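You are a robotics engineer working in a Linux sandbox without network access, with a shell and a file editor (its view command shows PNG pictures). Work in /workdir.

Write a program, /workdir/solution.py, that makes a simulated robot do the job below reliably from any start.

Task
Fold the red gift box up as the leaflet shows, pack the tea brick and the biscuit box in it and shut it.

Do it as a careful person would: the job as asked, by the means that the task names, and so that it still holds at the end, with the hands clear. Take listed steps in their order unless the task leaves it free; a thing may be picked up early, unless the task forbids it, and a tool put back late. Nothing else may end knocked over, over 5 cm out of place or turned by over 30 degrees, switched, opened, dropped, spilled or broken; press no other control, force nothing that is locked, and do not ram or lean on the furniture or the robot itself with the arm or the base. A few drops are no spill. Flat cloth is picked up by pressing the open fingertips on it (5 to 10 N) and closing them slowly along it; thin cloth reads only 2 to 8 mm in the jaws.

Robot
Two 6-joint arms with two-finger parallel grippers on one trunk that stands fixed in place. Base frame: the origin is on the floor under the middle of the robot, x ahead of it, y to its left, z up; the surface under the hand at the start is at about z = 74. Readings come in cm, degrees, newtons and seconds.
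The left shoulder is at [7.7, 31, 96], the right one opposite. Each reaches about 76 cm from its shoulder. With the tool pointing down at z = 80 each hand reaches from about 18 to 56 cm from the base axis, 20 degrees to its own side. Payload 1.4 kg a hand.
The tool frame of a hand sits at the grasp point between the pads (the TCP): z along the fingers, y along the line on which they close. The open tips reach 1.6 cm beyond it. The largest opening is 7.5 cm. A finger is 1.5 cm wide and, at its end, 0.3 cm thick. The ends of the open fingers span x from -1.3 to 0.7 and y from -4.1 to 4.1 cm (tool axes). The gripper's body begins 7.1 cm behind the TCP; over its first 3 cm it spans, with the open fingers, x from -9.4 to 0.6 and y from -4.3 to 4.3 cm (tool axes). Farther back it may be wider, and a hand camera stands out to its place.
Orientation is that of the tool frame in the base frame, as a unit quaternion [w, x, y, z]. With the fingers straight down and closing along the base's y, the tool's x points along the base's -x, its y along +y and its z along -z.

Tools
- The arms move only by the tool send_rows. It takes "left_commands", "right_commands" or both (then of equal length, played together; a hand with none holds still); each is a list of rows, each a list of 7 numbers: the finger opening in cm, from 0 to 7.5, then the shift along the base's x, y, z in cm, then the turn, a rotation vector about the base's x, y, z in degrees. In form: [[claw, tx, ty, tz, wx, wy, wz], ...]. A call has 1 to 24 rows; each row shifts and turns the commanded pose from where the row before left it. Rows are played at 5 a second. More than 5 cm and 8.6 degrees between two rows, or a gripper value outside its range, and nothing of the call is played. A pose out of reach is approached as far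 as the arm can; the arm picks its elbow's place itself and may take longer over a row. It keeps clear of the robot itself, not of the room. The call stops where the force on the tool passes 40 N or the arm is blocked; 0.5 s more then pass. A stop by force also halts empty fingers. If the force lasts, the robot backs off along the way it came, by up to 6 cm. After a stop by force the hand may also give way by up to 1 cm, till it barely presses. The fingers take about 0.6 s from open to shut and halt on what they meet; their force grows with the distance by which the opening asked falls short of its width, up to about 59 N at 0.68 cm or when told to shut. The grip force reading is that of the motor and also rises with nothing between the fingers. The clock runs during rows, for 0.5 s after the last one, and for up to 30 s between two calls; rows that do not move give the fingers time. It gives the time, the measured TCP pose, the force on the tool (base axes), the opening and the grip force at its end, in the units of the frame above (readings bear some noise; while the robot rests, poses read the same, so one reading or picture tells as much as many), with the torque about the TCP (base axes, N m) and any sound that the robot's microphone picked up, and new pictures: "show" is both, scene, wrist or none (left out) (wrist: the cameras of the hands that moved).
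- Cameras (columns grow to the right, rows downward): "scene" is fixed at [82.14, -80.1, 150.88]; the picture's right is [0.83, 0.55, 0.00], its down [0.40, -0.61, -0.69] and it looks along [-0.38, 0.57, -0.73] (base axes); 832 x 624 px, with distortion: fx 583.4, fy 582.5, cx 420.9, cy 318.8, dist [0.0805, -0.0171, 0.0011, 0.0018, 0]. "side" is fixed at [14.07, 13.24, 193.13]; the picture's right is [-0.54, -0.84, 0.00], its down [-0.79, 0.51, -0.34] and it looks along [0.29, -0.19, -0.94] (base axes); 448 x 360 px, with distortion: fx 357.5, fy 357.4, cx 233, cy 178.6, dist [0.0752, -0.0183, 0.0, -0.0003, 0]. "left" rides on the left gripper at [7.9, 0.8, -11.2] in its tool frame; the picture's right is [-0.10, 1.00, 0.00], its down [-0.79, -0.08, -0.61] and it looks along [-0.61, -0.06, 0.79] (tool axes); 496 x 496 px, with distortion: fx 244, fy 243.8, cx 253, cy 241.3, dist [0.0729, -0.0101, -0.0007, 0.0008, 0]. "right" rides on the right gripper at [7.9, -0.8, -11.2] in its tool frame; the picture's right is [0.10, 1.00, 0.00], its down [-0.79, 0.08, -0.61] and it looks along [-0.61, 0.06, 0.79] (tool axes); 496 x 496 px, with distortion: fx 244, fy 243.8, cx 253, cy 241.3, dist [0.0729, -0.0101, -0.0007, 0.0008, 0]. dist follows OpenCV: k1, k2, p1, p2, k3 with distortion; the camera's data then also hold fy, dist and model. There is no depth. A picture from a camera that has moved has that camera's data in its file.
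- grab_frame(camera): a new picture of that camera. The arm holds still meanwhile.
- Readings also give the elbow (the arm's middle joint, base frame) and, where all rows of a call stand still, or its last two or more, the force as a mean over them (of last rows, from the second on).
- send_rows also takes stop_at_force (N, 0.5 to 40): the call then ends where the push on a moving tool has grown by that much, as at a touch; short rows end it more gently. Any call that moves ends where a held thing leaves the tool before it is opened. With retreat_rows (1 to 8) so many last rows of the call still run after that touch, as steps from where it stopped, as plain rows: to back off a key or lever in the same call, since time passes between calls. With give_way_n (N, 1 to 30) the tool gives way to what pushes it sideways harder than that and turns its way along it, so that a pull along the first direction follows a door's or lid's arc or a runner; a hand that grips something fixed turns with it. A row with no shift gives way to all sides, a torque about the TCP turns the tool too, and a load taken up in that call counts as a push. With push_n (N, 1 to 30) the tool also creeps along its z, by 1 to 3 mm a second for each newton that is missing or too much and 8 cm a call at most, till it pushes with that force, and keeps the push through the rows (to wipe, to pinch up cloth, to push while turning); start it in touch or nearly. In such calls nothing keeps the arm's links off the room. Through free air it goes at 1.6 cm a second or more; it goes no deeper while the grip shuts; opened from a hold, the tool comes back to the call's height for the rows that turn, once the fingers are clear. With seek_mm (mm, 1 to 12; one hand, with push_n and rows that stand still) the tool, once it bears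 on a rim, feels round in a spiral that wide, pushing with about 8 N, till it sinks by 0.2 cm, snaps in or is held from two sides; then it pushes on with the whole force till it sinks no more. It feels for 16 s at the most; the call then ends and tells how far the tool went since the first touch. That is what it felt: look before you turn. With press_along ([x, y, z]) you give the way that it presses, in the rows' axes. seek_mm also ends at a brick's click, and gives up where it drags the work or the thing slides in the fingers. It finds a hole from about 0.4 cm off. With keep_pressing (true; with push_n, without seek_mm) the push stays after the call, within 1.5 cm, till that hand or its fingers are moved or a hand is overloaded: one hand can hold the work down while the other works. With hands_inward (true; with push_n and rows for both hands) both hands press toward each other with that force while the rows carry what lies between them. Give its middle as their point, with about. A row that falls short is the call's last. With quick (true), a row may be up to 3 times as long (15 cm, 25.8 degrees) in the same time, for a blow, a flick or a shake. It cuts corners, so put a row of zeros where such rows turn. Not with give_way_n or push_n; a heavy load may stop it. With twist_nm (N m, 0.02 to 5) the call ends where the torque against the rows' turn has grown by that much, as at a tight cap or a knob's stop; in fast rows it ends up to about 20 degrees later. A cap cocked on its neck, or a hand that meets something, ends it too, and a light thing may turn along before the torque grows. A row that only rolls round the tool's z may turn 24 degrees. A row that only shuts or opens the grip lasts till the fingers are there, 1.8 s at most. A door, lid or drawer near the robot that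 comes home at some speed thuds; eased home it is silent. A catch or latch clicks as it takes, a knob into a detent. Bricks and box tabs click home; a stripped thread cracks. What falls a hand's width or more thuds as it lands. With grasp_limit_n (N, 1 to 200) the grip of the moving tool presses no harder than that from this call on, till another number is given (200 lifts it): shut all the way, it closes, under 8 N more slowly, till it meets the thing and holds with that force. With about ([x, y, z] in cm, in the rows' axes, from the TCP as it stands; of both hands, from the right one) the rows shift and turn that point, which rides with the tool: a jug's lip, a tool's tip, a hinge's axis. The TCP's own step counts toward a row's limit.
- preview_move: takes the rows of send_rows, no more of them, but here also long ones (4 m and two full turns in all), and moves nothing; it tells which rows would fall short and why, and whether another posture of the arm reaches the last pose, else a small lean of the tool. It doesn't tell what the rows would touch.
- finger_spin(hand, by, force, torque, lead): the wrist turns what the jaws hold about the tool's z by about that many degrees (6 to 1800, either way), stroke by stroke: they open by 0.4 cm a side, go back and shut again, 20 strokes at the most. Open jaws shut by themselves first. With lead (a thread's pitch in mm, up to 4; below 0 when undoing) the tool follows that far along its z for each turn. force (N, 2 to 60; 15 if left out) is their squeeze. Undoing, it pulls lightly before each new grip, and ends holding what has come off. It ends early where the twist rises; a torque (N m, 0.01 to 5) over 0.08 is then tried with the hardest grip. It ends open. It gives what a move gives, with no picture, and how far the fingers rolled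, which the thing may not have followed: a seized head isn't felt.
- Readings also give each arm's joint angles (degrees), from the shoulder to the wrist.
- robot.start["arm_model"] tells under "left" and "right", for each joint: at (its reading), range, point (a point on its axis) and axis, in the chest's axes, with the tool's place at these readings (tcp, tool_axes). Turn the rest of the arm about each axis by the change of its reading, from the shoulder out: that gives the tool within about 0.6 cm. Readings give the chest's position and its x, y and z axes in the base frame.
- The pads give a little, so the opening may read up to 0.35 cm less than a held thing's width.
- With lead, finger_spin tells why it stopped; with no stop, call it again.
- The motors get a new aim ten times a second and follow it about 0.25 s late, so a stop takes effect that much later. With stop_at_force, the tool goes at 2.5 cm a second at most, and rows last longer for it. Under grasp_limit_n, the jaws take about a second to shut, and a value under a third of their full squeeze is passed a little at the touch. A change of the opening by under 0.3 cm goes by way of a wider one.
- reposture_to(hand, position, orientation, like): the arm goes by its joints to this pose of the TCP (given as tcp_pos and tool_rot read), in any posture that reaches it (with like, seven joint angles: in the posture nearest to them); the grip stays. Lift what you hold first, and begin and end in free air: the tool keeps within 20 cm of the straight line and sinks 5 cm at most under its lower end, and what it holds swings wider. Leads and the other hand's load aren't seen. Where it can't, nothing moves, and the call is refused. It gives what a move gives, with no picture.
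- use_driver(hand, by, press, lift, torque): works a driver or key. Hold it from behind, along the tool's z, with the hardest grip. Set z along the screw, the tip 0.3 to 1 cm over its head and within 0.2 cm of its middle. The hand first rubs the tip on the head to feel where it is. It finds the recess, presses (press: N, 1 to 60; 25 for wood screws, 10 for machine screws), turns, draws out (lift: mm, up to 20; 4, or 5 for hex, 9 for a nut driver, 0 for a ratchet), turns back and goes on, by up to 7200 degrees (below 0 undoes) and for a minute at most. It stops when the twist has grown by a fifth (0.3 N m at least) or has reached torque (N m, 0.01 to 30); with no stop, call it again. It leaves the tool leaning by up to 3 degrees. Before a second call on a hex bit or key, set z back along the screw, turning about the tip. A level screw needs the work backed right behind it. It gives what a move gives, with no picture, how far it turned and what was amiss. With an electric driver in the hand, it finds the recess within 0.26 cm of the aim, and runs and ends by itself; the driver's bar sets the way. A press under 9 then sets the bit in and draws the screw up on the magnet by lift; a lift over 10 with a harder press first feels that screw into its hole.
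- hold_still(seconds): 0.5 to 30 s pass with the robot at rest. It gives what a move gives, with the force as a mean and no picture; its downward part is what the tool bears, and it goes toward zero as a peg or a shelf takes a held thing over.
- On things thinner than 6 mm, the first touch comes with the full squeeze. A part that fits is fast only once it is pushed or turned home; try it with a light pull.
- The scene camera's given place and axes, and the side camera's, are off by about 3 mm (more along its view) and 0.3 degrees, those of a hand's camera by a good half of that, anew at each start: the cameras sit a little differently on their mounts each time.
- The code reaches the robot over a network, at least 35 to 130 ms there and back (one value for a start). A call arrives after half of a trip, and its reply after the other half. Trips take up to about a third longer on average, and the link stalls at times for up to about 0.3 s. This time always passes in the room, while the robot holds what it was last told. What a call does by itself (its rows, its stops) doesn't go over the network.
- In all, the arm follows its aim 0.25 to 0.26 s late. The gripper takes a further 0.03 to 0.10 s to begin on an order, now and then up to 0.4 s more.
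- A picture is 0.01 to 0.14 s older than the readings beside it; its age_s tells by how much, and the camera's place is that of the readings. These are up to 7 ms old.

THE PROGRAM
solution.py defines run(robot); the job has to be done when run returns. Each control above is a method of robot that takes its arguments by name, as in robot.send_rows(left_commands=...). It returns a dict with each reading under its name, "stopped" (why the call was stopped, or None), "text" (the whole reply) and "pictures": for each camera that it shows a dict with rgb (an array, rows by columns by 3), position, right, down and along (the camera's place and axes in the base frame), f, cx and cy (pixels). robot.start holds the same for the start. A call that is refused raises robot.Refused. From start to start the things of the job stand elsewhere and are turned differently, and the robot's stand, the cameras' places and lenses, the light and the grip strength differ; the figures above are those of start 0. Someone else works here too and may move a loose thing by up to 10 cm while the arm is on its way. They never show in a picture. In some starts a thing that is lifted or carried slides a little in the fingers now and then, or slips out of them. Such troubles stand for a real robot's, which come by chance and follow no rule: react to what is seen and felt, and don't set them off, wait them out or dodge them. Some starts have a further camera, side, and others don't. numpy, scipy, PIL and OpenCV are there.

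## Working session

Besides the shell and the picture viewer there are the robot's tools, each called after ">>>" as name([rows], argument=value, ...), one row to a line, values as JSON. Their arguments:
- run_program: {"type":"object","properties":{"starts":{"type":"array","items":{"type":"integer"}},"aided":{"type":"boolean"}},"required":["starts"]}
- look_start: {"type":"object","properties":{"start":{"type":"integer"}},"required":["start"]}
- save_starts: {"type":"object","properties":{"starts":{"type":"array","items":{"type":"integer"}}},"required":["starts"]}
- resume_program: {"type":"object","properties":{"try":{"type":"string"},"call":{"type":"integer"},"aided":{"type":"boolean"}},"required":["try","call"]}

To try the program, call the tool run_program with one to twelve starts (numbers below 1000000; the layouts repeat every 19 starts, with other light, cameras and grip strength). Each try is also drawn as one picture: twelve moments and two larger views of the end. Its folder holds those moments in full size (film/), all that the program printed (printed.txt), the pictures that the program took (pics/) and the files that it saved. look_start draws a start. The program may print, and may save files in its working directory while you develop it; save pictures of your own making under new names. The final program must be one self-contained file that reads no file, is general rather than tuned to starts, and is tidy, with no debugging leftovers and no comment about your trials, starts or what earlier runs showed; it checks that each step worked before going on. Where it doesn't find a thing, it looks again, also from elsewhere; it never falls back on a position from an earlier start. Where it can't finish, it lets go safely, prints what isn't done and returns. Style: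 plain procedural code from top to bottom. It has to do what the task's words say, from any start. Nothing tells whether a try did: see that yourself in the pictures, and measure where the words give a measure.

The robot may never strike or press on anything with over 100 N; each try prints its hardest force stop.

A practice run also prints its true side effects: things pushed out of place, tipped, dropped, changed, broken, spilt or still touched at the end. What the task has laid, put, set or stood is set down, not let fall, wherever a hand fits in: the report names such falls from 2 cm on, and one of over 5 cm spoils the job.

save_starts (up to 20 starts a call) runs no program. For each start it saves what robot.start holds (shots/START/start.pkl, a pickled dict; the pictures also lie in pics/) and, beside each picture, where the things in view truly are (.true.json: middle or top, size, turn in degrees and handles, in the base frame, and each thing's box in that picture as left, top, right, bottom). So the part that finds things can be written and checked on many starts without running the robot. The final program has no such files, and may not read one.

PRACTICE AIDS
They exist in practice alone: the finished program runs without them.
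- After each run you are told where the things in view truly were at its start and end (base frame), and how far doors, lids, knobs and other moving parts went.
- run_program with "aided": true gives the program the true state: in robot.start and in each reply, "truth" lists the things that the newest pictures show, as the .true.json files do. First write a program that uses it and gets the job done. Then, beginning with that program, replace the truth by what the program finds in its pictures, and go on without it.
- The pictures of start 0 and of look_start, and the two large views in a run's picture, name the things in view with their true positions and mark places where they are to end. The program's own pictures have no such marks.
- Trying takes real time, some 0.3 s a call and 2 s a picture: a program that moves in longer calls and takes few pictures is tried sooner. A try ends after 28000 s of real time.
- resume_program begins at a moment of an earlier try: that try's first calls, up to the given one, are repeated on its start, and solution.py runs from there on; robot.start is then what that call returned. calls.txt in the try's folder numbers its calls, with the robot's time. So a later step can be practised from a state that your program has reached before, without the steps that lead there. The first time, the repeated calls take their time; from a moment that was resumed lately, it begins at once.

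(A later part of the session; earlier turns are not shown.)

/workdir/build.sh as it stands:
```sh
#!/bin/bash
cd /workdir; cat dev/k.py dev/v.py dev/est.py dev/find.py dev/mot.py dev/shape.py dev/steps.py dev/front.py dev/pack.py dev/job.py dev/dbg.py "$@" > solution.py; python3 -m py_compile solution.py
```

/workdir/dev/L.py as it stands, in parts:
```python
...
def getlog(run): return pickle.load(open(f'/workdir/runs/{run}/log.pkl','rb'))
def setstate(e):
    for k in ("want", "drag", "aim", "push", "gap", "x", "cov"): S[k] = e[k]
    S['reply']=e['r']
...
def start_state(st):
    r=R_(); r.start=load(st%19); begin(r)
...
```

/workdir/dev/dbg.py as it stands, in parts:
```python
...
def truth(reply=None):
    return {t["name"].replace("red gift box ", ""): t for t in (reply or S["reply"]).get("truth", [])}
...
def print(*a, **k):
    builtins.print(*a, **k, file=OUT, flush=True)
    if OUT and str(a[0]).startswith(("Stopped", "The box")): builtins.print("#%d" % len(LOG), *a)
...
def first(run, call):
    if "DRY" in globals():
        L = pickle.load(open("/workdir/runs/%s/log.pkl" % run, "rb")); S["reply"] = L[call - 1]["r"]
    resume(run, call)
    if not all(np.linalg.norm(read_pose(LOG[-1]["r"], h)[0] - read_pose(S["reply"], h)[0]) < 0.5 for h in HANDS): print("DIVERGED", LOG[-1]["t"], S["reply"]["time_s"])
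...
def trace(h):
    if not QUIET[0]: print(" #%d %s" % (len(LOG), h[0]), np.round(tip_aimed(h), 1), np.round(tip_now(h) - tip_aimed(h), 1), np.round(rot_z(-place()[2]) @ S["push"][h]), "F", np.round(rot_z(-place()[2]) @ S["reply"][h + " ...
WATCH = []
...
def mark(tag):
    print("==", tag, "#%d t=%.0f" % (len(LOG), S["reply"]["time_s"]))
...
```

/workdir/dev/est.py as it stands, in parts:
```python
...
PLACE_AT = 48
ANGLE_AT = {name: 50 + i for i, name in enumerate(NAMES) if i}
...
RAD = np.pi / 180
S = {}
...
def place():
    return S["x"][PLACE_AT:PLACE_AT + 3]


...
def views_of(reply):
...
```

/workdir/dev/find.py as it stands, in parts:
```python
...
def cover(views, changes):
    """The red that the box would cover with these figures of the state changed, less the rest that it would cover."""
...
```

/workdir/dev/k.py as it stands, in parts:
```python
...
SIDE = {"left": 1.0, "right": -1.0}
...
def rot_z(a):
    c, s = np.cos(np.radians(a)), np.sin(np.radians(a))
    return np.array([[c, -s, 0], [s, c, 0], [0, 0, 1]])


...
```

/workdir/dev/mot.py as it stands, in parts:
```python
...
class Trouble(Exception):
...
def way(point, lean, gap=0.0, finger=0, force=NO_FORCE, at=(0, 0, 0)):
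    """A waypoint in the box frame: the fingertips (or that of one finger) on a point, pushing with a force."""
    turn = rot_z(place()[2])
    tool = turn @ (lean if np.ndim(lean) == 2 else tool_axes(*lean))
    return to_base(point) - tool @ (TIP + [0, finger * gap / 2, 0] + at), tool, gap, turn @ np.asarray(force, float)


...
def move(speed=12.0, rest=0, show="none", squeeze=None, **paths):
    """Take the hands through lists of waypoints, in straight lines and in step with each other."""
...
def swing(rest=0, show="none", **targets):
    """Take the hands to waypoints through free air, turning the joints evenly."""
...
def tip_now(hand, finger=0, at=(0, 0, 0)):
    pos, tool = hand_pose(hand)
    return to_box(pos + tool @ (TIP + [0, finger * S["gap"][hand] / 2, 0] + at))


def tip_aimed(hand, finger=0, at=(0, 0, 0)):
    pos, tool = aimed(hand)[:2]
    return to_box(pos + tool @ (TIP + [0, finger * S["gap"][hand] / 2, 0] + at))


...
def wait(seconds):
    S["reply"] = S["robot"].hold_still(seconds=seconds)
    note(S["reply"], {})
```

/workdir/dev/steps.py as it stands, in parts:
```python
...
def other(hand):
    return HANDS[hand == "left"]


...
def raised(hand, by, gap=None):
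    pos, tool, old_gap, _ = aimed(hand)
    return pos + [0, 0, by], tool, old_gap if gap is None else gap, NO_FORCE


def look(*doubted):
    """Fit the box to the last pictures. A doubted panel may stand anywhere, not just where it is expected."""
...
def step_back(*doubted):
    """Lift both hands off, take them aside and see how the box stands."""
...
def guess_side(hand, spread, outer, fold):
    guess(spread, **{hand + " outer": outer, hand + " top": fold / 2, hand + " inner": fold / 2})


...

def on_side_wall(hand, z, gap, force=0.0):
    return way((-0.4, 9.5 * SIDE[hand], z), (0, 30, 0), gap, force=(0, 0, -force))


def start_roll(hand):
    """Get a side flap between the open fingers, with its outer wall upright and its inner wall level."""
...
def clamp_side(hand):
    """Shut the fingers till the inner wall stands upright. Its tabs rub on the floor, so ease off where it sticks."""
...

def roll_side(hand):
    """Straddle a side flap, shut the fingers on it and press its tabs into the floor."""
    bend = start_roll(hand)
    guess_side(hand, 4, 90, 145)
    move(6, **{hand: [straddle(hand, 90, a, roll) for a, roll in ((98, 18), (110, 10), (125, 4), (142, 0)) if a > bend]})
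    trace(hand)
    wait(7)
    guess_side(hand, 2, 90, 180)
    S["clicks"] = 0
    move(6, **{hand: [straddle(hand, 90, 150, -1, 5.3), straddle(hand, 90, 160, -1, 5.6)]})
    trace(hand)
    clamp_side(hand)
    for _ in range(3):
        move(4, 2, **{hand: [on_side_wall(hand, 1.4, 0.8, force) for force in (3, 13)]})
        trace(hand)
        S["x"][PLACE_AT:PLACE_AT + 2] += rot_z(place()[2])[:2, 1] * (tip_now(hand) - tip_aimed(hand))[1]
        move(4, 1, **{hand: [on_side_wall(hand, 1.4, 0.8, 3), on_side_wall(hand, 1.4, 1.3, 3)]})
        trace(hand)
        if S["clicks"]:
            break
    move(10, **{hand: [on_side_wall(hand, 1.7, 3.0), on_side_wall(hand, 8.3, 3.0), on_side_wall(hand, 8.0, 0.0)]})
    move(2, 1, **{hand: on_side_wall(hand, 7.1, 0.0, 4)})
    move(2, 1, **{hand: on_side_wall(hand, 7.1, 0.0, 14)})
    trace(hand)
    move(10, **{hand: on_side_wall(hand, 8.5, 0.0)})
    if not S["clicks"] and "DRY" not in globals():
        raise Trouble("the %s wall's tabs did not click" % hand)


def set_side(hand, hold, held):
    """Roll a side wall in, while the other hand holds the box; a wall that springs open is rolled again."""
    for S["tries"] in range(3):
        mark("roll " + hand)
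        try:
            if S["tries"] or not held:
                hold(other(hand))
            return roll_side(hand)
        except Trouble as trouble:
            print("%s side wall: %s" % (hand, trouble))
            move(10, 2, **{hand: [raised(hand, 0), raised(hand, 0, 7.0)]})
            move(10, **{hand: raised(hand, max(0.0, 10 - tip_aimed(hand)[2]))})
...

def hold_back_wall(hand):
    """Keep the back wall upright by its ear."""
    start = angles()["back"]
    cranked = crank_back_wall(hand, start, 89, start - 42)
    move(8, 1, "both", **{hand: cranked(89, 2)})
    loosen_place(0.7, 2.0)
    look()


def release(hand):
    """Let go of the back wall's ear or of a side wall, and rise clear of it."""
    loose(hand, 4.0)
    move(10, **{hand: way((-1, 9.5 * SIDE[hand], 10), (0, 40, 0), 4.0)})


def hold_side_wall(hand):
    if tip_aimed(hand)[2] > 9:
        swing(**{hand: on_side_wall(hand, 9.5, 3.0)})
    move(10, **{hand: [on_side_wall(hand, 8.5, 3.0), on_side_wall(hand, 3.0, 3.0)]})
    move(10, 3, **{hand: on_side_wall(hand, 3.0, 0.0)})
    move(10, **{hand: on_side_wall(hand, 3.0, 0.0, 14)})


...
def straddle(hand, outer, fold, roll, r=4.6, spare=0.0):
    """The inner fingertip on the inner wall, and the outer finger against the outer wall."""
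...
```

```bash
cd /workdir && for s in 48 49 50 51 52 53 54 55 57 59; do echo "--- $s"; awk '/== roll/{p=1} /== pack/{p=0} p' runs/063_start$s/log.txt | grep -E "g[01]\.|heard|==" | sed -E 's/ +/ /g' | cut -c1-130 | grep -vE "g-?0\.0" | tail -22; done 2>&1 | head -150
```

```text
--- 48
== roll right #246 t=493
 #250 l [5.1 9.3 4.5] [-0.4 0.2 -0. ] [-2. 0. -3.] F [5. 1. 2.] g0.22 B=59 Ri=15 Rt=16
 #251 l [4. 9.3 4.1] [-0.3 0.2 -0. ] [ 0. -0. -5.] F [2. 0. 3.] g0.22 B=74 Ri=15 Rt=16
 #252 l [3.1 9.3 3.6] [ 0. 0.1 -0.2] [ 3. -1. -7.] F [2. 0. 3.] g0.22 B=88 Ri=15 Rt=16
 #261 r [-0.4 -9.5 1.4] [0.1 0.5 0.4] [ 0. 0. -2.] F [-0. 2. 3.] g0.94 Ro=90 Ri=108 Rt=72 B=89
 ! heard click, click
 #262 r [-0.4 -9.5 1.4] [-0. 0.4 0.1] [ 0. 0. -13.] F [-0. 1. 12.] g0.95 Ro=90 Ri=100 Rt=81 B=89
 #263 r [-0.2 -9.7 1.4] [-0.3 0.1 -0.9] [ 0. 0. -3.] F [-0. -0. 1.] g1.25 Ro=90 Ri=96 Rt=84 B=89
== roll left #273 t=543
 #284 l [-0.4 9.5 1.4] [-0.3 -0.1 -0. ] [ 0. 0. -2.] F [-3. 0. 10.] g0.84 Lo=90 Li=108 Lt=72
 #285 l [-0.4 9.5 1.4] [-0.4 -0.1 -0.1] [ 0. 0. -13.] F [-2. 0. 21.] g0.84 Lo=90 Li=108 Lt=72
 #286 l [-0.4 9.6 1.4] [-0.8 0. -0.6] [ 0. 0. -3.] F [-0. -2. 2.] g1.41 Lo=90 Li=104 Lt=75
 #287 l [-0.4 9.5 1.4] [-1. 0.1 -0.8] [ 0. 0. -13.] F [ 2. -1. 12.] g0.88 Lo=90 Li=102 Lt=78
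 #288 l [-0.4 9.4 1.4] [-0.8 0.1 -0.7] [ 0. 0. -3.] F [-0. -1. 0.] g1.32 Lo=90 Li=101 Lt=79
 #289 l [-0.4 9.5 1.4] [-1. -0. -0.8] [ 0. 0. -13.] F [ 2. -1. 11.] g0.88 Lo=90 Li=102 Lt=79
 #290 l [-0.4 9.5 1.4] [-1. 0. -0.8] [ 0. 0. -3.] F [0. 1. 1.] g1.30 Lo=90 Li=101 Lt=78
 ! heard click, click
--- 49
== roll right #254 t=498
 #258 l [5.1 9.3 4.5] [-0.3 -0.1 -0.3] [-2. -0. -3.] F [4. 0. 4.] g0.18 B=60 Ri=15 Rt=15
 #259 l [4.1 9.3 4.2] [-0.2 -0.1 -0.2] [-0. 0. -4.] F [ 3. -0. 5.] g0.18 B=74 Ri=15 Rt=15
 #260 l [3.1 9.3 3.6] [-0.2 -0. -0.2] [ 1. 0. -4.] F [-1. 0. 7.] g0.18 B=89 Ri=15 Rt=15
 #269 r [-0.4 -9.5 1.4] [0.2 0.5 0.6] [ 0. 0. -2.] F [-2. 0. 3.] g0.94 Ri=110 Ro=90 Rt=69 B=89
 #270 r [-0.4 -9.5 1.4] [-0.1 0.5 0.2] [ 0. 0. -13.] F [-0. 1. 12.] g0.89 Ri=102 Ro=90 Rt=78 B=89
 ! heard click, click
 #271 r [-0.2 -9.7 1.4] [-0.3 -0.1 -0.5] [ 0. 0. -3.] F [-1. -1. 1.] g1.35 Ro=90 Ri=98 Rt=82 B=89
== roll left #281 t=548
 #293 l [-0.4 9.5 1.4] [-0.5 0.2 -0.3] [ 0. 0. -2.] F [ 2. -1. -0.] g0.86 Lo=90 Li=108 Lt=72
 #294 l [-0.4 9.5 1.4] [-0.7 0.2 -0.5] [ 0. 0. -13.] F [ 1. 0. 12.] g0.86 Lo=90 Li=108 Lt=72
 #295 l [-0.4 9.5 1.4] [-0.7 0.1 -0.5] [ 0. 0. -3.] F [ 2. -1. -1.] g1.25 Lo=90 Li=100 Lt=79
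 ! heard click, click
 #296 l [-0.4 9.5 1.4] [-0.9 0.1 -0.6] [ 0. 0. -13.] F [ 1. -1. 9.] g0.93 Lo=90 Li=100 Lt=80
 #297 l [-0.4 9.5 1.4] [-0.7 0. -0.5] [ 0. 0. -3.] F [ 1. -1. -0.] g1.30 Lo=90 Li=99 Lt=80
--- 50
== roll right #195 t=430
 #199 l [5.1 9.3 4.5] [-0.3 0.1 -0.3] [-2. 0. -3.] F [ 3. -0. 2.] g0.21 B=60 Ri=16 Rt=15
 #200 l [4.1 9.3 4.1] [-0.2 0.1 -0.3] [-1. -0. -3.] F [ 2. -0. 2.] g0.21 B=74 Ri=16 Rt=15
 #201 l [3.1 9.3 3.6] [-0.2 0.2 -0.4] [ 0. -0. -3.] F [-0. 0. 6.] g0.21 B=88 Ri=16 Rt=15
 #209 r [-0.4 -9.5 1.4] [0.2 0.5 0.1] [ 0. 0. -2.] F [-0. 3. 1.] g0.92 Ro=90 Ri=110 Rt=70 B=89
 #210 r [-0.4 -9.5 1.4] [-0.1 0.4 -0.1] [ 0. 0. -13.] F [ 0. 2. 10.] g0.93 Ro=90 Ri=106 Rt=74 B=89
 ! heard click, click
 #211 r [-0.2 -9.7 1.4] [-0.2 -0.1 -0.7] [ 0. 0. -3.] F [-0. -1. 1.] g1.29 Ro=90 Ri=99 Rt=81 B=89
== roll left #221 t=482
 ! heard click, click
 #233 l [-0.4 9.5 1.4] [-0.4 0.2 -0.1] [ 0. 0. -2.] F [ 1. -0. -0.] g0.89 Lo=90 Li=99 Lt=81
 #234 l [-0.4 9.5 1.4] [-0.6 0. -0.3] [ 0. 0. -13.] F [ 1. 0. 12.] g0.89 Lo=90 Li=99 Lt=81
 #235 l [-0.4 9.5 1.4] [-0.7 0.2 -0.3] [ 0. 0. -3.] F [1. 0. 0.] g1.28 Lo=90 Li=98 Lt=81
--- 51
== roll right #203 t=423
 #207 l [5.1 9.3 4.5] [-0.3 0.1 -0.3] [-2. -0. -3.] F [ 3. -1. 3.] g0.22 B=61 Ri=15 Rt=16 Ro=49
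 #208 l [4. 9.3 4.1] [-0.3 0.1 -0.3] [-0. -0. -4.] F [ 4. -1. 1.] g0.22 B=75 Ri=15 Rt=16
 #209 l [3.1 9.3 3.6] [-0.2 0.1 -0.3] [ 1. 0. -3.] F [-1. -0. 6.] g0.22 B=89 Ri=15 Rt=16
 #217 r [-0.4 -9.5 1.4] [0.2 0.4 0.2] [ 0. 0. -2.] F [1. 3. 1.] g0.93 Ro=90 Ri=103 Rt=78 B=89
 #218 r [-0.4 -9.5 1.4] [-0. 0.3 -0.1] [ 0. 0. -13.] F [ 1. 4. 12.] g0.93 Ro=90 Ri=102 Rt=78 B=89
 ! heard click, click
 #219 r [-0.2 -9.7 1.4] [-0.2 0. -0.8] [ 0. 0. -3.] F [-1. -0. 1.] g1.31 Ro=90 Ri=97 Rt=83 B=89
== roll left #229 t=473
 #240 l [-0.4 9.5 1.4] [-0.2 -0. -0. ] [ 0. 0. -2.] F [ 0. -1. 7.] g0.89 Lo=90 Li=106 Lt=74
 #241 l [-0.4 9.5 1.4] [-0.4 -0.1 -0.2] [ 0. 0. -13.] F [-3. -0. 17.] g0.89 Lo=90 Li=105 Lt=75
 ! heard click, click
 #242 l [-0.4 9.7 1.4] [-0.6 0.1 -0.5] [ 0. 0. -3.] F [-1. 1. 2.] g1.28 Lo=90 Li=99 Lt=80
--- 52
== roll right #195 t=411
 #199 l [5.1 9.3 4.5] [-0.2 0.1 0. ] [-2. -0. -3.] F [3. 1. 4.] g0.23 B=61 Ri=16 Rt=15
 #200 l [4.1 9.3 4.2] [-0.1 0.1 0. ] [-0. -0. -5.] F [ 2. -1. 6.] g0.23 B=75 Ri=16 Rt=15
 #201 l [3.2 9.3 3.6] [ 0. 0. -0.1] [ 2. -0. -6.] F [-1. 1. 8.] g0.23 B=90 Ri=16 Rt=15
 #209 r [-0.4 -9.5 1.4] [0. 0.4 0.5] [ 0. 0. -2.] F [1. 3. 2.] g0.94 Ro=90 Ri=110 Rt=70 B=90
 ! heard click, click
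 #210 r [-0.4 -9.5 1.4] [-0.3 0.3 0.1] [ 0. 0. -13.] F [ 0. 1. 11.] g0.94 Ro=90 Ri=100 Rt=80 B=90
 #211 r [-0.2 -9.6 1.4] [-0.3 -0. -0.2] [ 0. 0. -3.] F [-0. -1. 3.] g1.36 Ro=90 Ri=99 Rt=81 B=90
== roll left #221 t=460
 ! heard click, click
 #233 l [-0.4 9.5 1.4] [-0. 0.1 -0.1] [ 0. 0. -2.] F [-1. -1. 5.] g0.88 Lo=90 Li=100 Lt=81
 #234 l [-0.4 9.5 1.4] [-0.2 0.1 -0.2] [ 0. 0. -13.] F [-1. -0. 18.] g0.88 Lo=90 Li=100 Lt=81
 #235 l [-0.4 9.5 1.4] [-0.4 0.1 -0.3] [ 0. 0. -3.] F [-0. 0. 1.] g1.27 Lo=90 Li=98 Lt=81
--- 53
== roll right #196 t=412
 #200 l [5.1 9.3 4.5] [-0.2 0.2 -0.4] [-2. 0. -3.] F [ 3. -1. 3.] g0.19 B=60 Ri=15 Rt=16 Ro=50
 #201 l [4.1 9.3 4.2] [-0.1 0.2 -0.3] [-1. -0. -3.] F [ 3. -0. 3.] g0.19 B=74 Ri=15 Rt=16
 #202 l [3.1 9.3 3.6] [-0. 0.1 -0.4] [-0. -0. -2.] F [ 0. -0. 4.] g0.19 B=88 Ri=15 Rt=16
 #210 r [-0.4 -9.5 1.4] [0.3 0.4 0.6] [ 0. 0. -2.] F [1. 3. 3.] g0.89 Ro=90 Ri=109 Rt=71 B=89
 #211 r [-0.4 -9.5 1.4] [0.2 0.3 0.4] [ 0. 0. -13.] F [-0. 2. 13.] g0.89 Ro=90 Ri=109 Rt=72 B=89
 ! heard click, click
 #212 r [-0.2 -9.7 1.4] [-0.1 0. -0.1] [ 0. 0. -3.] F [-1. -2. 2.] g1.31 Ro=90 Ri=100 Rt=80 B=89
== roll left #222 t=460
 #234 l [-0.4 9.5 1.4] [-0.2 0.3 -0.2] [ 0. 0. -2.] F [ 0. -1. -0.] g0.89 Lo=90 Li=108 Lt=72
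 #235 l [-0.4 9.5 1.4] [-0.4 0.2 -0.3] [ 0. 0. -13.] F [ 1. -1. 11.] g0.89 Lo=90 Li=108 Lt=72
 #236 l [-0.4 9.5 1.4] [-0.5 0.1 -0.3] [ 0. 0. -3.] F [ 1. -1. 0.] g1.26 Lo=90 Li=102 Lt=77
 #237 l [-0.4 9.5 1.4] [-0.6 0.1 -0.4] [ 0. 0. -13.] F [ 1. -2. 9.] g0.95 Lo=90 Li=101 Lt=80
 ! heard click, click
 #238 l [-0.4 9.5 1.4] [-0.8 0.1 -0.4] [ 0. 0. -3.] F [ 0. -1. -2.] g1.33 Lo=90 Li=99 Lt=80
--- 54
== roll right #224 t=468
 #228 l [5.1 9.3 4.5] [-0.4 0.1 -0.3] [-2. -0. -3.] F [5. 0. 2.] g0.18 B=60 Ri=19 Rt=12 Ro=50
 #229 l [4.1 9.3 4.2] [-0.3 0.1 -0.4] [-0. -0. -3.] F [ 3. -1. 1.] g0.18 B=75 Ri=19 Rt=12
 #230 l [3.1 9.3 3.6] [-0.2 0.1 -0.4] [ 1. -0. -3.] F [0. 1. 5.] g0.18 B=89 Ri=19 Rt=12
 #239 r [-0.4 -9.5 1.4] [-0. 0.3 0.3] [ 0. 0. -2.] F [-1. 1. 3.] g0.89 Ro=90 Ri=110 Rt=70 B=89
 #240 r [-0.4 -9.5 1.4] [-0.3 0.2 0. ] [ 0. 0. -13.] F [-1. 1. 13.] g0.89 Ro=90 Ri=110 Rt=70 B=89
 ! heard click, click
 #241 r [-0.3 -9.6 1.4] [-0.4 -0. -0.5] [ 0. 0. -3.] F [-0. -1. 3.] g1.29 Ro=90 Ri=99 Rt=81 B=89
== roll left #251 t=519
 #263 l [-0.4 9.5 1.4] [-0.3 0.1 -0.2] [ 0. 0. -2.] F [-1. -0. 5.] g0.88 Lo=90 Li=109 Lt=71
 #264 l [-0.4 9.5 1.4] [-0.4 0.1 -0.3] [ 0. 0. -13.] F [-2. -1. 16.] g0.89 Lo=90 Li=107 Lt=73
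 ! heard click, click
 #265 l [-0.4 9.5 1.4] [-0.6 0.1 -0.6] [ 0. 0. -3.] F [-0. -0. -0.] g1.29 Lo=90 Li=99 Lt=81
--- 55
== roll right #209 t=435
 #213 l [5.1 9.3 4.5] [-0.4 -0.1 -0.3] [-2. -0. -3.] F [ 4. -0. 3.] g0.20 B=60 Ri=16 Rt=15 Ro=49
 #214 l [4.1 9.3 4.2] [-0.3 -0.1 -0.3] [-0. 0. -3.] F [1. 0. 2.] g0.20 B=74 Ri=16 Rt=15
 #215 l [3.1 9.3 3.6] [-0.2 -0. -0.3] [ 1. 0. -3.] F [-1. 0. 3.] g0.20 B=88 Ri=16 Rt=15
 #223 r [-0.4 -9.5 1.4] [0. 0.4 0.3] [ 0. 0. -2.] F [-1. 3. 2.] g0.96 Ro=90 Ri=110 Rt=70 B=89
 #224 r [-0.4 -9.5 1.4] [-0.3 0.3 -0. ] [ 0. 0. -13.] F [ 0. 2. 12.] g0.96 Ro=90 Ri=109 Rt=71 B=89
 ! heard click, click
 #225 r [-0.2 -9.7 1.4] [-0.3 -0. -0.3] [ 0. 0. -3.] F [-1. -2. 3.] g1.31 Ro=90 Ri=100 Rt=80 B=89
== roll left #235 t=484
 #246 l [-0.4 9.5 1.4] [0.1 0. 0.3] [ 0. 0. -2.] F [-0. -1. 4.] g0.91 Lo=90 Li=110 Lt=70
 ! heard click, click
 #247 l [-0.4 9.5 1.4] [-0.1 -0.1 0.1] [ 0. 0. -13.] F [-1. -0. 15.] g0.92 Lo=90 Li=100 Lt=80
 #248 l [-0.4 9.6 1.4] [-0.3 0. 0. ] [ 0. 0. -3.] F [-1. 1. 2.] g1.29 Lo=90 Li=99 Lt=80
--- 57
== roll right #203 t=442
 #207 l [5.2 9.2 4.5] [-0.3 0.2 -0.3] [-2. 0. -3.] F [ 3. -1. 4.] g0.22 B=60 Ri=16 Rt=15
 #208 l [4.1 9.2 4.2] [-0.4 0.1 -0.3] [-0. -0. -3.] F [3. 1. 1.] g0.22 B=74 Ri=16 Rt=15
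 #209 l [3.2 9.2 3.6] [-0.4 0.2 -0.4] [ 1. -0. -3.] F [1. 0. 3.] g0.22 B=88 Ri=16 Rt=15
 #219 r [-0.4 -9.5 1.4] [0.3 0.5 0.7] [ 0. 0. -2.] F [0. 2. 3.] g0.91 Ri=109 Ro=90 Rt=71 B=89
 #220 r [-0.4 -9.5 1.4] [0.1 0.4 0.5] [ 0. 0. -13.] F [-1. 1. 16.] g0.91 Ri=109 Ro=90 Rt=71 B=89
 ! heard click, click
 #221 r [-0.2 -9.6 1.4] [-0.1 -0.1 -0.3] [ 0. 0. -3.] F [-1. -1. 2.] g1.27 Ro=90 Ri=99 Rt=81 B=89
== roll left #231 t=494
 #243 l [-0.4 9.5 1.4] [-0.2 -0.1 0.1] [ 0. 0. -2.] F [ 0. -1. -0.] g0.88 Lo=90 Li=109 Lt=71
 #244 l [-0.4 9.5 1.4] [-0.3 -0. -0. ] [ 0. 0. -13.] F [-0. 0. 12.] g0.88 Lo=90 Li=109 Lt=71
 #245 l [-0.4 9.5 1.4] [-0.3 -0. 0. ] [ 0. 0. -3.] F [-0. 1. -0.] g1.24 Lo=90 Li=110 Lt=69
 #246 l [-0.4 9.5 1.4] [-0.4 0. -0.1] [ 0. 0. -13.] F [ 0. 0. 11.] g0.87 Lo=90 Li=109 Lt=71
 #247 l [-0.4 9.5 1.4] [-0.4 -0. -0.1] [ 0. 0. -3.] F [-1. 1. 0.] g1.31 Lo=90 Li=109 Lt=69
 #248 l [-0.4 9.5 1.4] [-0.5 0. -0.1] [ 0. 0. -13.] F [ 0. 1. 12.] g0.84 Lo=90 Li=109 Lt=71
 #249 l [-0.4 9.5 1.4] [-0.4 -0. -0.1] [ 0. 0. -3.] F [-0. 1. 1.] g1.24 Lo=90 Li=109 Lt=69
--- 59
== roll right #197 t=434
 #201 l [5.2 9.3 4.5] [-0. 0.2 -0.1] [-2. 0. -3.] F [ 4. -1. 4.] g0.20 B=60 Ri=18 Rt=14 Ro=50
 #202 l [4.2 9.3 4.2] [-0.1 0.2 -0. ] [-1. -0. -4.] F [1. 0. 6.] g0.20 B=74 Ri=18 Rt=14
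 #203 l [3.2 9.3 3.7] [ 0.1 0.1 -0.1] [ 1. -0. -5.] F [-1. 1. 6.] g0.20 B=90 Ri=18 Rt=14
 #211 r [-0.4 -9.5 1.4] [0.1 0.4 0.3] [ 0. 0. -2.] F [1. 2. 2.] g0.90 Ro=90 Ri=109 Rt=71 B=90
 ! heard click, click
 #212 r [-0.4 -9.5 1.4] [-0.1 0.4 -0. ] [ 0. 0. -13.] F [-1. 1. 14.] g0.91 Ro=90 Ri=100 Rt=81 B=90
 #213 r [-0.2 -9.7 1.4] [-0.2 0. -0.7] [ 0. 0. -3.] F [-0. -2. 0.] g1.33 Ro=90 Ri=97 Rt=83 B=90
== roll left #223 t=485
 #234 l [-0.4 9.5 1.4] [ 0.2 -0. -0. ] [ 0. 0. -2.] F [ 1. -1. 5.] g0.84 Lo=90 Li=108 Lt=72
 #235 l [-0.4 9.5 1.4] [ 0.1 -0.1 -0. ] [ 0. 0. -13.] F [-1. -0. 16.] g0.84 Lo=90 Li=108 Lt=73
 #236 l [-0.3 9.6 1.4] [-0.2 -0. -0.3] [ 0. 0. -3.] F [0. 2. 1.] g1.26 Lo=90 Li=100 Lt=79
```

```bash
cd /workdir && cat > /tmp/u1.py <<'E'
exec(open('/workdir/dev/L.py').read())
for st,a,b in ((57,238,254),(48,284,294),(53,234,240),(50,231,236)):
    run='063_start%d'%st; start_state(st); L=getlog(run); print(run)
    for i in range(a,b+1):
        setstate(L[i-1]); T=truth(); r=S['reply']; h='left'
        g=lambda k:T[k]['now'] if k in T else np.nan
        o,t,n=g('left outer wall'),g('left wall top'),g('left inner wall')
        y=9.83+6.49*np.cos(o*RAD)+.69*np.cos((o+t)*RAD)+6.4*np.cos((o+t+n)*RAD); z=.15+6.49*np.sin(o*RAD)+.69*np.sin((o+t)*RAD)+6.34*np.sin((o+t+n)*RAD)
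        print(i,np.round(tip_now(h),2),'g%.1f/%.2f'%(S['gap'][h],r[h+'_finger_gap']),o,t,n,'tab y %.2f z %.2f'%(y,z),'F',g('front wall'),'B',g('back wall'),g('left front ear'),g('left back ear'),r.get('heard',''), np.round(rot_z(-place()[2])@r[h+'_ft_force']))
print(L[234]['r']['truth'])
E
python3 /tmp/u1.py
```

```text
063_start57
238 [-0.52  7.98  3.47] g3.9/3.89 90.4 99.4 39.5 tab y 4.93 z 1.72 F 87.3 B 87.5 90.5 90.4  [-3.  3.  5.]
239 [-0.51  7.95  3.45] g3.9/3.89 90.4 99.2 39.7 tab y 4.93 z 1.72 F 87.2 B 87.4 90.0 90.1  [-3.  2.  4.]
240 [-0.57  8.25  1.41] g3.2/3.16 90.3 99.2 58.5 tab y 6.72 z 0.65 F 87.2 B 87.4 89.8 89.9  [0. 0. 3.]
241 [-0.58  9.15  1.48] g1.9/1.93 89.4 73.1 99.7 tab y 8.37 z 0.57 F 87.2 B nan 89.5 89.5  [-1.  1. -0.]
242 [-0.56  9.29  1.49] g1.9/1.93 89.4 73.1 99.6 tab y 8.36 z 0.57 F 87.2 B nan 89.5 89.5  [-1.  0.  0.]
243 [-0.57  9.42  1.47] g0.8/0.88 89.9 71.1 109.0 tab y 9.19 z 0.52 F 87.2 B nan 89.6 89.6  [ 0. -1. -0.]
244 [-0.69  9.49  1.39] g0.8/0.88 89.9 71.2 109.0 tab y 9.20 z 0.52 F 87.2 B nan 89.6 89.6  [-0.  0. 12.]
245 [-0.68  9.47  1.42] g1.3/1.24 89.9 69.3 109.5 tab y 9.05 z 0.55 F 87.2 B nan 89.6 89.6  [-0.  1. -0.]
246 [-0.83  9.51  1.32] g0.8/0.87 89.9 70.8 109.3 tab y 9.19 z 0.53 F 87.2 B nan 89.6 89.6  [ 0.  0. 11.]
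247 [-0.79  9.48  1.34] g1.3/1.31 89.9 69.4 109.2 tab y 9.03 z 0.55 F 87.2 B nan 89.6 89.6  [-1.  1.  0.]
248 [-0.9   9.54  1.29] g0.8/0.84 89.9 70.7 109.4 tab y 9.19 z 0.53 F 87.2 B nan 89.6 89.6  [ 0.  1. 12.]
249 [-0.75  9.49  1.32] g1.3/1.24 89.9 69.4 109.4 tab y 9.05 z 0.55 F 87.2 B nan 89.6 89.6  [-0.  1.  1.]
250 [-0.29  9.36  7.83] g0.0/0.02 89.9 69.4 109.3 tab y 9.04 z 0.55 F 87.2 B nan 89.6 89.6  [-0. -0.  2.]
251 [-0.76  9.55  7.2 ] g0.0/0.02 89.9 69.6 109.1 tab y 9.04 z 0.54 F 87.2 B nan 89.6 89.6  [-2.  1. 13.]
252 [-0.93  9.64  6.93] g0.0/0.02 89.9 69.8 108.9 tab y 9.04 z 0.54 F 87.2 B nan 89.6 89.6  [-6.  1. 22.]
253 [-0.28  9.35  8.48] g0.0/0.02 89.9 69.5 109.1 tab y 9.03 z 0.54 F 87.2 B nan 89.6 89.6  [ 1. -1. -2.]
254 [-0.22  9.32  8.6 ] g7.0/6.99 89.9 69.5 109.1 tab y 9.03 z 0.54 F 87.2 B nan 89.6 89.6  [ 0. -0. -2.]
063_start48
284 [-0.67  9.45  1.39] g0.8/0.84 89.9 72.1 108.0 tab y 9.19 z 0.51 F 86.3 B nan 89.6 89.6  [-3.  0. 10.]
285 [-0.85  9.43  1.25] g0.8/0.84 89.9 72.1 108.0 tab y 9.19 z 0.51 F 86.3 B nan 89.6 89.6  [-2.  0. 21.]
286 [-1.22  9.66  0.78] g1.3/1.41 89.7 75.3 103.8 tab y 9.06 z 0.48 F 86.3 B nan 89.5 89.5  [-0. -2.  2.]
287 [-1.36  9.64  0.58] g0.8/0.88 89.7 78.5 101.8 tab y 9.19 z 0.44 F 86.3 B nan 89.5 89.5  [ 2. -1. 12.]
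288 [-1.23  9.49  0.72] g1.3/1.32 89.6 78.7 100.6 tab y 9.08 z 0.44 F 86.3 B nan 89.5 89.5  [-0. -1.  0.]
289 [-1.38  9.45  0.55] g0.8/0.88 90.0 78.7 101.7 tab y 9.20 z 0.44 F 86.3 B nan 89.6 89.6  [ 2. -1. 11.]
290 [-1.43  9.54  0.63] g1.3/1.30 89.7 78.5 100.7 tab y 9.07 z 0.44 F 86.3 B nan 89.5 89.5  [0. 1. 1.]
291 [-0.79  9.5   7.7 ] g0.0/0.00 89.6 78.6 100.7 tab y 9.08 z 0.44 F 86.3 B nan 89.5 89.5  [-0.  0.  1.]
292 [-1.13  9.53  7.12] g0.0/0.00 89.6 80.5 98.8 tab y 9.07 z 0.42 F 86.3 B nan 89.5 89.5 click, click [-3.  2. 11.]
293 [-1.22  9.64  6.88] g0.0/0.00 89.7 81.2 98.1 tab y 9.07 z 0.41 F 86.3 B nan 89.5 89.5  [-3.  1. 23.]
294 [-0.48  9.37  8.54] g0.0/0.00 89.6 81.2 98.1 tab y 9.07 z 0.41 F 86.3 B nan 89.5 89.5  [ 1.  0. -2.]
063_start53
234 [-0.63  9.77  1.24] g0.8/0.89 89.9 71.9 108.2 tab y 9.19 z 0.52 F 85.3 B nan 89.6 89.6  [ 0. -1. -0.]
235 [-0.76  9.74  1.09] g0.8/0.89 89.9 71.9 108.2 tab y 9.19 z 0.52 F 85.3 B nan 89.6 89.6  [ 1. -1. 11.]
236 [-0.87  9.6   1.12] g1.3/1.26 89.7 77.3 101.9 tab y 9.07 z 0.46 F 85.3 B nan 89.5 89.5  [ 1. -1.  0.]
237 [-1.04  9.56  0.98] g0.8/0.95 89.7 79.7 100.6 tab y 9.19 z 0.43 F 85.3 B nan 89.5 89.5  [ 1. -2.  9.]
238 [-1.23  9.61  0.96] g1.3/1.33 89.6 80.3 99.0 tab y 9.07 z 0.42 F 85.3 B nan 89.5 89.5 click, click [ 0. -1. -2.]
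239 [-0.53  9.54  7.73] g0.0/0.02 89.6 80.4 98.9 tab y 9.07 z 0.42 F 85.3 B nan 89.5 89.5  [-1.  0.  2.]
240 [-0.81  9.61  7.13] g0.0/0.02 89.7 80.4 98.9 tab y 9.07 z 0.42 F 85.3 B nan 89.5 89.5  [-3.  0. 14.]
063_start50
231 [-0.45  9.57  1.46] g1.9/1.84 89.6 80.4 98.9 tab y 9.07 z 0.42 F 86.3 B nan 89.5 89.5 click, click [ 0. -1. -1.]
232 [-0.8   9.55  1.32] g1.9/1.84 89.6 80.4 98.9 tab y 9.07 z 0.42 F 86.3 B nan 89.5 89.5  [-0.  0.  1.]
233 [-0.83  9.67  1.29] g0.8/0.89 89.7 81.2 99.2 tab y 9.19 z 0.41 F 86.3 B nan 89.5 89.5  [ 1. -0. -0.]
234 [-1.02  9.52  1.07] g0.8/0.89 89.8 81.2 99.1 tab y 9.18 z 0.41 F 86.3 B nan 89.5 89.5  [ 1.  0. 12.]
235 [-1.11  9.72  1.1 ] g1.3/1.28 89.6 81.3 97.9 tab y 9.06 z 0.41 F 86.3 B nan 89.5 89.5  [1. 0. 0.]
236 [-0.59  9.52  7.86] g0.0/0.01 89.6 81.4 97.9 tab y 9.07 z 0.41 F 86.3 B nan 89.5 89.5  [ 0. -0.  2.]
[{'name': 'red gift box', 'centre': [38.0, 11.2, 74.2], 'size': [19.6, 11.8, 0.3], 'yaw': -92.0, 'tilt': 0, 'foot_top_z': [74.0, 74.4]}, {'name': 'tea brick', 'centre': [46.0, 47.0, 75.0], 'size': [9.0, 5.2, 2.0], 'yaw': 180.0, 'tilt': 0, 'foot_top_z': [74.0, 76.0]}, {'name': 'red gift box inside', 'top': [38.4, 11.2, 74.3], 'size': [15.2, 9.1], 'yaw': -92.0}, {'name': 'biscuit box', 'centre': [45.1, -42.9, 74.9], 'size': [10.5, 4.8, 1.9], 'yaw': -180.0, 'tilt': 0, 'foot_top_z': [74.0, 75.9]}, {'name': 'red gift box right inner wall', 'centre': [37.7, 2.0, 77.5], 'handles': [[37.7, 2.0, 75.1]], 'moves': 'turns', 'axis': [-1.0, 0.04, 0.0], 'pivot': [37.7, 2.0, 80.7], 'now': 98.5, 'shut_open': [90.0, 0.0]}, {'name': 'red gift box right outer wall', 'centre': [37.7, 1.4, 77.4], 'moves': 'turns', 'axis': [-1.0, 0.04, 0.0], 'pivot': [37.7, 1.4, 74.1], 'now': 90.0, 'shut_open': [90.0, 0.0]}, {'name': 'red gift box left front ear', 'centre':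 [34.9, 20.8, 77.5], 'handles': [[37.0, 20.8, 77.2]], 'moves': 'turns', 'axis': [0.06, 0.0, -1.0], 'pivot': [32.3, 20.9, 77.5], 'now': 89.5, 'shut_open': [90.0, 0.0]}, {'name': 'red gift box left outer wall', 'centre': [38.4, 21.1, 77.5], 'moves': 'turns', 'axis': [1.0, -0.04, 0.0], 'pivot': [38.4, 21.0, 74.2], 'now': 89.6, 'shut_open': [90.0, 0.0]}, {'name': 'red gift box left inner wall', 'centre': [38.4, 20.3, 77.6], 'handles': [[38.4, 20.3, 75.2]], 'moves': 'turns', 'axis': [1.0, -0.04, 0.0], 'pivot': [38.4, 20.4, 80.8], 'now': 97.9, 'shut_open': [90.0, 0.0]}, {'name': 'red gift box right front ear', 'centre': [34.2, 1.8, 77.4], 'handles': [[36.3, 1.7, 77.2]], 'moves': 'turns', 'axis': [-0.06, 0.0, 1.0], 'pivot': [31.6, 1.9, 77.5], 'now': 89.6, 'shut_open': [90.0, 0.0]}, {'name': 'red gift box right wall top', 'centre': [37.7, 1.7, 80.7], 'moves': 'turns', 'axis': [-1.0, 0.04, 0.0], 'pivot': [37.7, 1.4, 80.6], 'now': 81.9, 'shut_open': [90.0, 0.0]}, {'name': 'red gift box left wall top', 'centre': [38.4, 20.7, 80.8], 'moves': 'turns', 'axis': [1.0, -0.04, 0.0], 'pivot': [38.4, 21.1, 80.7], 'now': 81.3, 'shut_open': [90.0, 0.0]}, {'name': 'red gift box right back ear', 'centre': [41.2, 1.6, 77.4], 'handles': [[39.1, 1.6, 77.2]], 'moves': 'turns', 'axis': [-0.07, 0.01, -1.0], 'pivot': [43.8, 1.5, 77.5], 'now': 89.6, 'shut_open': [90.0, 0.0]}, {'name': 'red gift box left back ear', 'centre': [41.9, 20.6, 77.5], 'handles': [[39.8, 20.7, 77.3]], 'moves': 'turns', 'axis': [0.07, -0.01, 1.0], 'pivot': [44.5, 20.5, 77.5], 'now': 89.5, 'shut_open': [90.0, 0.0]}, {'name': 'red gift box front wall', 'centre': [31.9, 11.4, 77.4], 'moves': 'turns', 'axis': [0.04, 1.0, 0.0], 'pivot': [32.1, 11.4, 74.2], 'now': 86.3, 'shut_open': [90.0, 0.0]}, {'name': 'red gift box right lid wing',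 'centre': [44.4, -0.2, 86.4], 'handles': [[44.4, -2.6, 87.6]], 'moves': 'turns', 'axis': [-0.07, 0.01, -1.0], 'pivot': [44.5, 2.2, 86.2], 'now': 0.3, 'shut_open': [90.0, 0.0]}]
```

```bash
cd /workdir && cp dev/steps.py dev/steps_063.py && python3 - <<'E'
import re
p='/workdir/dev/steps.py'; s=open(p).read()
a=s.index('def roll_side(hand):'); b=s.index('def hold_back_wall')
new='''def roll_side(hand):
    """Straddle a side flap and shut the fingers on it, which turns its inner wall down."""
    bend = start_roll(hand)
    guess_side(hand, 4, 90, 145)
    move(6, **{hand: [straddle(hand, 90, a, roll) for a, roll in ((98, 18), (110, 10), (125, 4), (142, 0)) if a > bend]})
    trace(hand)
    wait(7)
    guess_side(hand, 2, 90, 180)
    move(6, **{hand: [straddle(hand, 90, 150, -1, 5.3), straddle(hand, 90, 160, -1, 5.6)]})
    trace(hand)


def seat_tabs(hand):
    """Work a rolled wall between the fingers, then press on the inner edge of its top, till its tabs click."""
    clamp_side(hand)
    for _ in range(2):
        move(4, 2, **{hand: [on_side_wall(hand, 1.4, 0.8, force) for force in (3, 13)]})
        trace(hand)
        S["x"][PLACE_AT:PLACE_AT + 2] += rot_z(place()[2])[:2, 1] * (tip_now(hand) - tip_aimed(hand))[1]
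        move(4, 1, **{hand: [on_side_wall(hand, 1.4, 0.8, 3), on_side_wall(hand, 1.4, 1.3, 3)]})
        trace(hand)
        if S["clicks"]:
            break
    move(10, **{hand: [on_side_wall(hand, 1.7, 3.0), on_side_wall(hand, 8.3, 3.0)]})
    for y in (9.25, 9.0, 9.5):
        move(10, **{hand: on_side_wall(hand, 8.0, 0.0, y=y)})
        for force in (4, 14):
            move(2, 1, **{hand: on_side_wall(hand, 7.1, 0.0, force, y)})
            trace(hand)
        move(10, **{hand: on_side_wall(hand, 8.5, 0.0, y=y)})
        if S["clicks"] or "DRY" in globals():
            return
    raise Trouble("the %s wall's tabs did not click" % hand)


def see_side(hand):
    """Find out how a side flap stands after a failed roll. Tells whether it is rolled in."""
    flap = [ANGLE_AT[hand + part] for part in (" outer", " top", " inner")]
    guess_side(hand, 6, 90, 180)
    step_back()
    views = views_of(S["reply"])
    outer, bend = max(((outer, bend) for outer in (3, 30, 45, 57, 70, 90) for bend in (15, 35, 75, 95, 115, 180)),
                      key=lambda pair: cover(views, dict(zip(flap, (pair[0], pair[1] / 2, pair[1] / 2)))))
    guess_side(hand, 6, outer, bend)
    look()
    return (outer, bend) == (90, 180)


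def set_side(hand, hold, held):
    """Roll a side wall in, while the other hand holds the box; a wall that springs open is rolled again."""
    S["clicks"], rolled = 0, False
    for attempt in range(3):
        mark("roll " + hand)
        try:
            if attempt or not held:
                hold(other(hand))
            if rolled:
                astride_side_wall(hand)
            else:
                roll_side(hand)
            return seat_tabs(hand)
        except Trouble as trouble:
            print("%s side wall: %s" % (hand, trouble))
            move(10, 2, **{hand: [raised(hand, 0), raised(hand, 0, 7.0)]})
            move(10, **{hand: raised(hand, max(0.0, 10 - tip_aimed(hand)[2]))})
            release(other(hand))
            rolled = see_side(hand)
    raise Trouble("the %s side wall does not stay rolled in" % hand)


'''
s=s[:a]+new+s[b:]
s=s.replace('''def on_side_wall(hand, z, gap, force=0.0):
    return way((-0.4, 9.5 * SIDE[hand], z),''','''def on_side_wall(hand, z, gap, force=0.0, y=9.5):
    return way((-0.4, y * SIDE[hand], z),''')
s=s.replace('''def hold_side_wall(hand):
    if tip_aimed(hand)[2] > 9:
        swing(**{hand: on_side_wall(hand, 9.5, 3.0)})
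    move(10, **{hand: [on_side_wall(hand, 8.5, 3.0), on_side_wall(hand, 3.0, 3.0)]})
''','''def astride_side_wall(hand):
    if tip_aimed(hand)[2] > 9:
        swing(**{hand: on_side_wall(hand, 9.5, 3.0)})
    move(10, **{hand: [on_side_wall(hand, 8.5, 3.0), on_side_wall(hand, 3.0, 3.0)]})


def hold_side_wall(hand):
    astride_side_wall(hand)
''')
open(p,'w').write(s)
E
cat > dev/e.py <<'E'

def main():
    first("063_start57", 249)
    hand="left"
    WATCH[:] = ['B', 'Lo', 'Lt', 'Li']
    trace(hand)
    move(10, **{hand: [on_side_wall(hand, 1.7, 3.0), on_side_wall(hand, 8.3, 3.0)]})
    for y in (9.25, 9.0, 9.5):
        move(10, **{hand: on_side_wall(hand, 8.0, 0.0, y=y)})
        for force in (4, 14):
            move(2, 1, **{hand: on_side_wall(hand, 7.1, 0.0, force, y)})
            trace(hand)
        move(10, **{hand: on_side_wall(hand, 8.5, 0.0, y=y)})
        trace(hand)
E
./build.sh dev/e.py; ls runs | tail -3; sed -n 245,252p runs/063_start57/calls.txt | cut -c1-150
```

```text
063_start57
063_start58
063_start59
245 524.2 s send_rows
246 526.2 s send_rows
247 527.6 s send_rows
248 529.2 s send_rows
249 530.7 s send_rows
250 532.7 s send_rows
251 534.1 s send_rows
252 535.4 s send_rows
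```

>>> resume_program(try="063_start57", call=249, aided=true)

```text
start 57: the program ran to its end; ended at 545 s after 13 calls; force stops 1, the hardest at 47 N; side effects: gift box right side is still touched; gift box right inner is still touched; picture: runs/064_start57/film.png
truly, at the start (base frame, cm): red gift box middle [35.6, -2.2, 74.1], turned -118.0 degrees; tea brick middle [66.3, 18.3, 75.0], turned -11.0 degrees; red gift box inside top [35.9, -2.4, 74.3], turned -118.0 degrees; biscuit box middle [54.4, -39.0, 74.9], turned 98.0 degrees; red gift box left inner wall middle [45.2, 15.6, 74.1], turned to 0.0 degrees (shut 90.0, open 0.0); red gift box right inner wall middle [26.0, -20.0, 74.1], turned to 0.0 degrees (shut 90.0, open 0.0); red gift box left front ear middle [33.4, 12.8, 74.1], turned to -0.0 degrees (shut 90.0, open 0.0); red gift box left wall top middle [43.5, 12.5, 74.1], turned to 0.0 degrees (shut 90.0, open 0.0); red gift box right lid wing middle [46.4, -20.6, 74.1], turned to 0.0 degrees (shut 90.0, open 0.0); red gift box right wall top middle [27.7, -16.9, 74.1], turned to 0.0 degrees (shut 90.0, open 0.0); red gift box right back ear middle [37.8, -17.1, 74.1], turned to 0.0 degrees (shut 90.0, open 0.0)
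truly, at the end (base frame, cm): red gift box middle [37.7, 7.1, 74.1], turned -90.0 degrees; tea brick middle [45.6, 46.6, 75.0], turned 0.0 degrees; red gift box inside top [38.1, 7.1, 74.3], turned -90.0 degrees; biscuit box middle [44.7, -43.1, 74.9], turned -180.0 degrees; red gift box right front ear middle [34.1, -2.4, 77.5], turned to 89.9 degrees (shut 90.0, open 0.0); red gift box right outer wall middle [37.7, -2.7, 77.4], turned to 90.4 degrees (shut 90.0, open 0.0); red gift box right inner wall middle [37.7, -2.1, 77.5], turned to 95.1 degrees (shut 90.0, open 0.0); red gift box right wall top middle [37.7, -2.3, 80.7], turned to 85.4 degrees (shut 90.0, open 0.0); red gift box right back ear middle [40.9, -2.4, 77.3], turned to 89.9 degrees (shut 90.0, open 0.0); red gift box left front ear middle [34.1, 16.5, 77.5], turned to 91.9 degrees (shut 90.0, open 0.0); red gift box left inner wall middle [37.6, 24.8, 77.9], turned to 63.6 degrees (shut 90.0, open 0.0); red gift box front wall middle [31.4, 7.1, 77.4], turned to 84.1 degrees (shut 90.0, open 0.0); red gift box left outer wall middle [37.7, 20.2, 74.4], turned to 4.6 degrees (shut 90.0, open 0.0); red gift box left wall top middle [37.7, 23.7, 74.8], turned to 7.7 degrees (shut 90.0, open 0.0); red gift box left back ear middle [40.9, 16.7, 77.3], turned to 86.7 degrees (shut 90.0, open 0.0); red gift box left lid wing middle [43.5, 18.2, 86.5], turned to 0.4 degrees (shut 90.0, open 0.0)
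truly, parts that move: red gift box left inner wall turns from 90 (shut) to 0 (open) degrees: 0 at the start, 0 to 125.7 on the way, 63.6 at the end; red gift box right inner wall turns from 90 (shut) to 0 (open) degrees: 0 at the start, 0 to 109.9 on the way, 95.1 at the end; red gift box left front ear turns from 90 (shut) to 0 (open) degrees: -0 at the start, -27.7 to 153.5 on the way, 91.9 at the end; red gift box left wall top turns from 90 (shut) to 0 (open) degrees: 0 at the start, 0 to 17 on the way, 7.7 at the end; red gift box right lid wing turns from 90 (shut) to 0 (open) degrees: 0 at the start, 0 to 0.4 on the way, 0.3 at the end; red gift box right wall top turns from 90 (shut) to 0 (open) degrees: 0 at the start, 0 to 99.4 on the way, 85.4 at the end; red gift box right back ear turns from 90 (shut) to 0 (open) degrees: 0 at the start, 0 to 164.3 on the way, 89.9 at the end; red gift box right outer wall turns from 90 (shut) to 0 (open) degrees: -0 at the start, -0.1 to 90.6 on the way, 90.4 at the end
```

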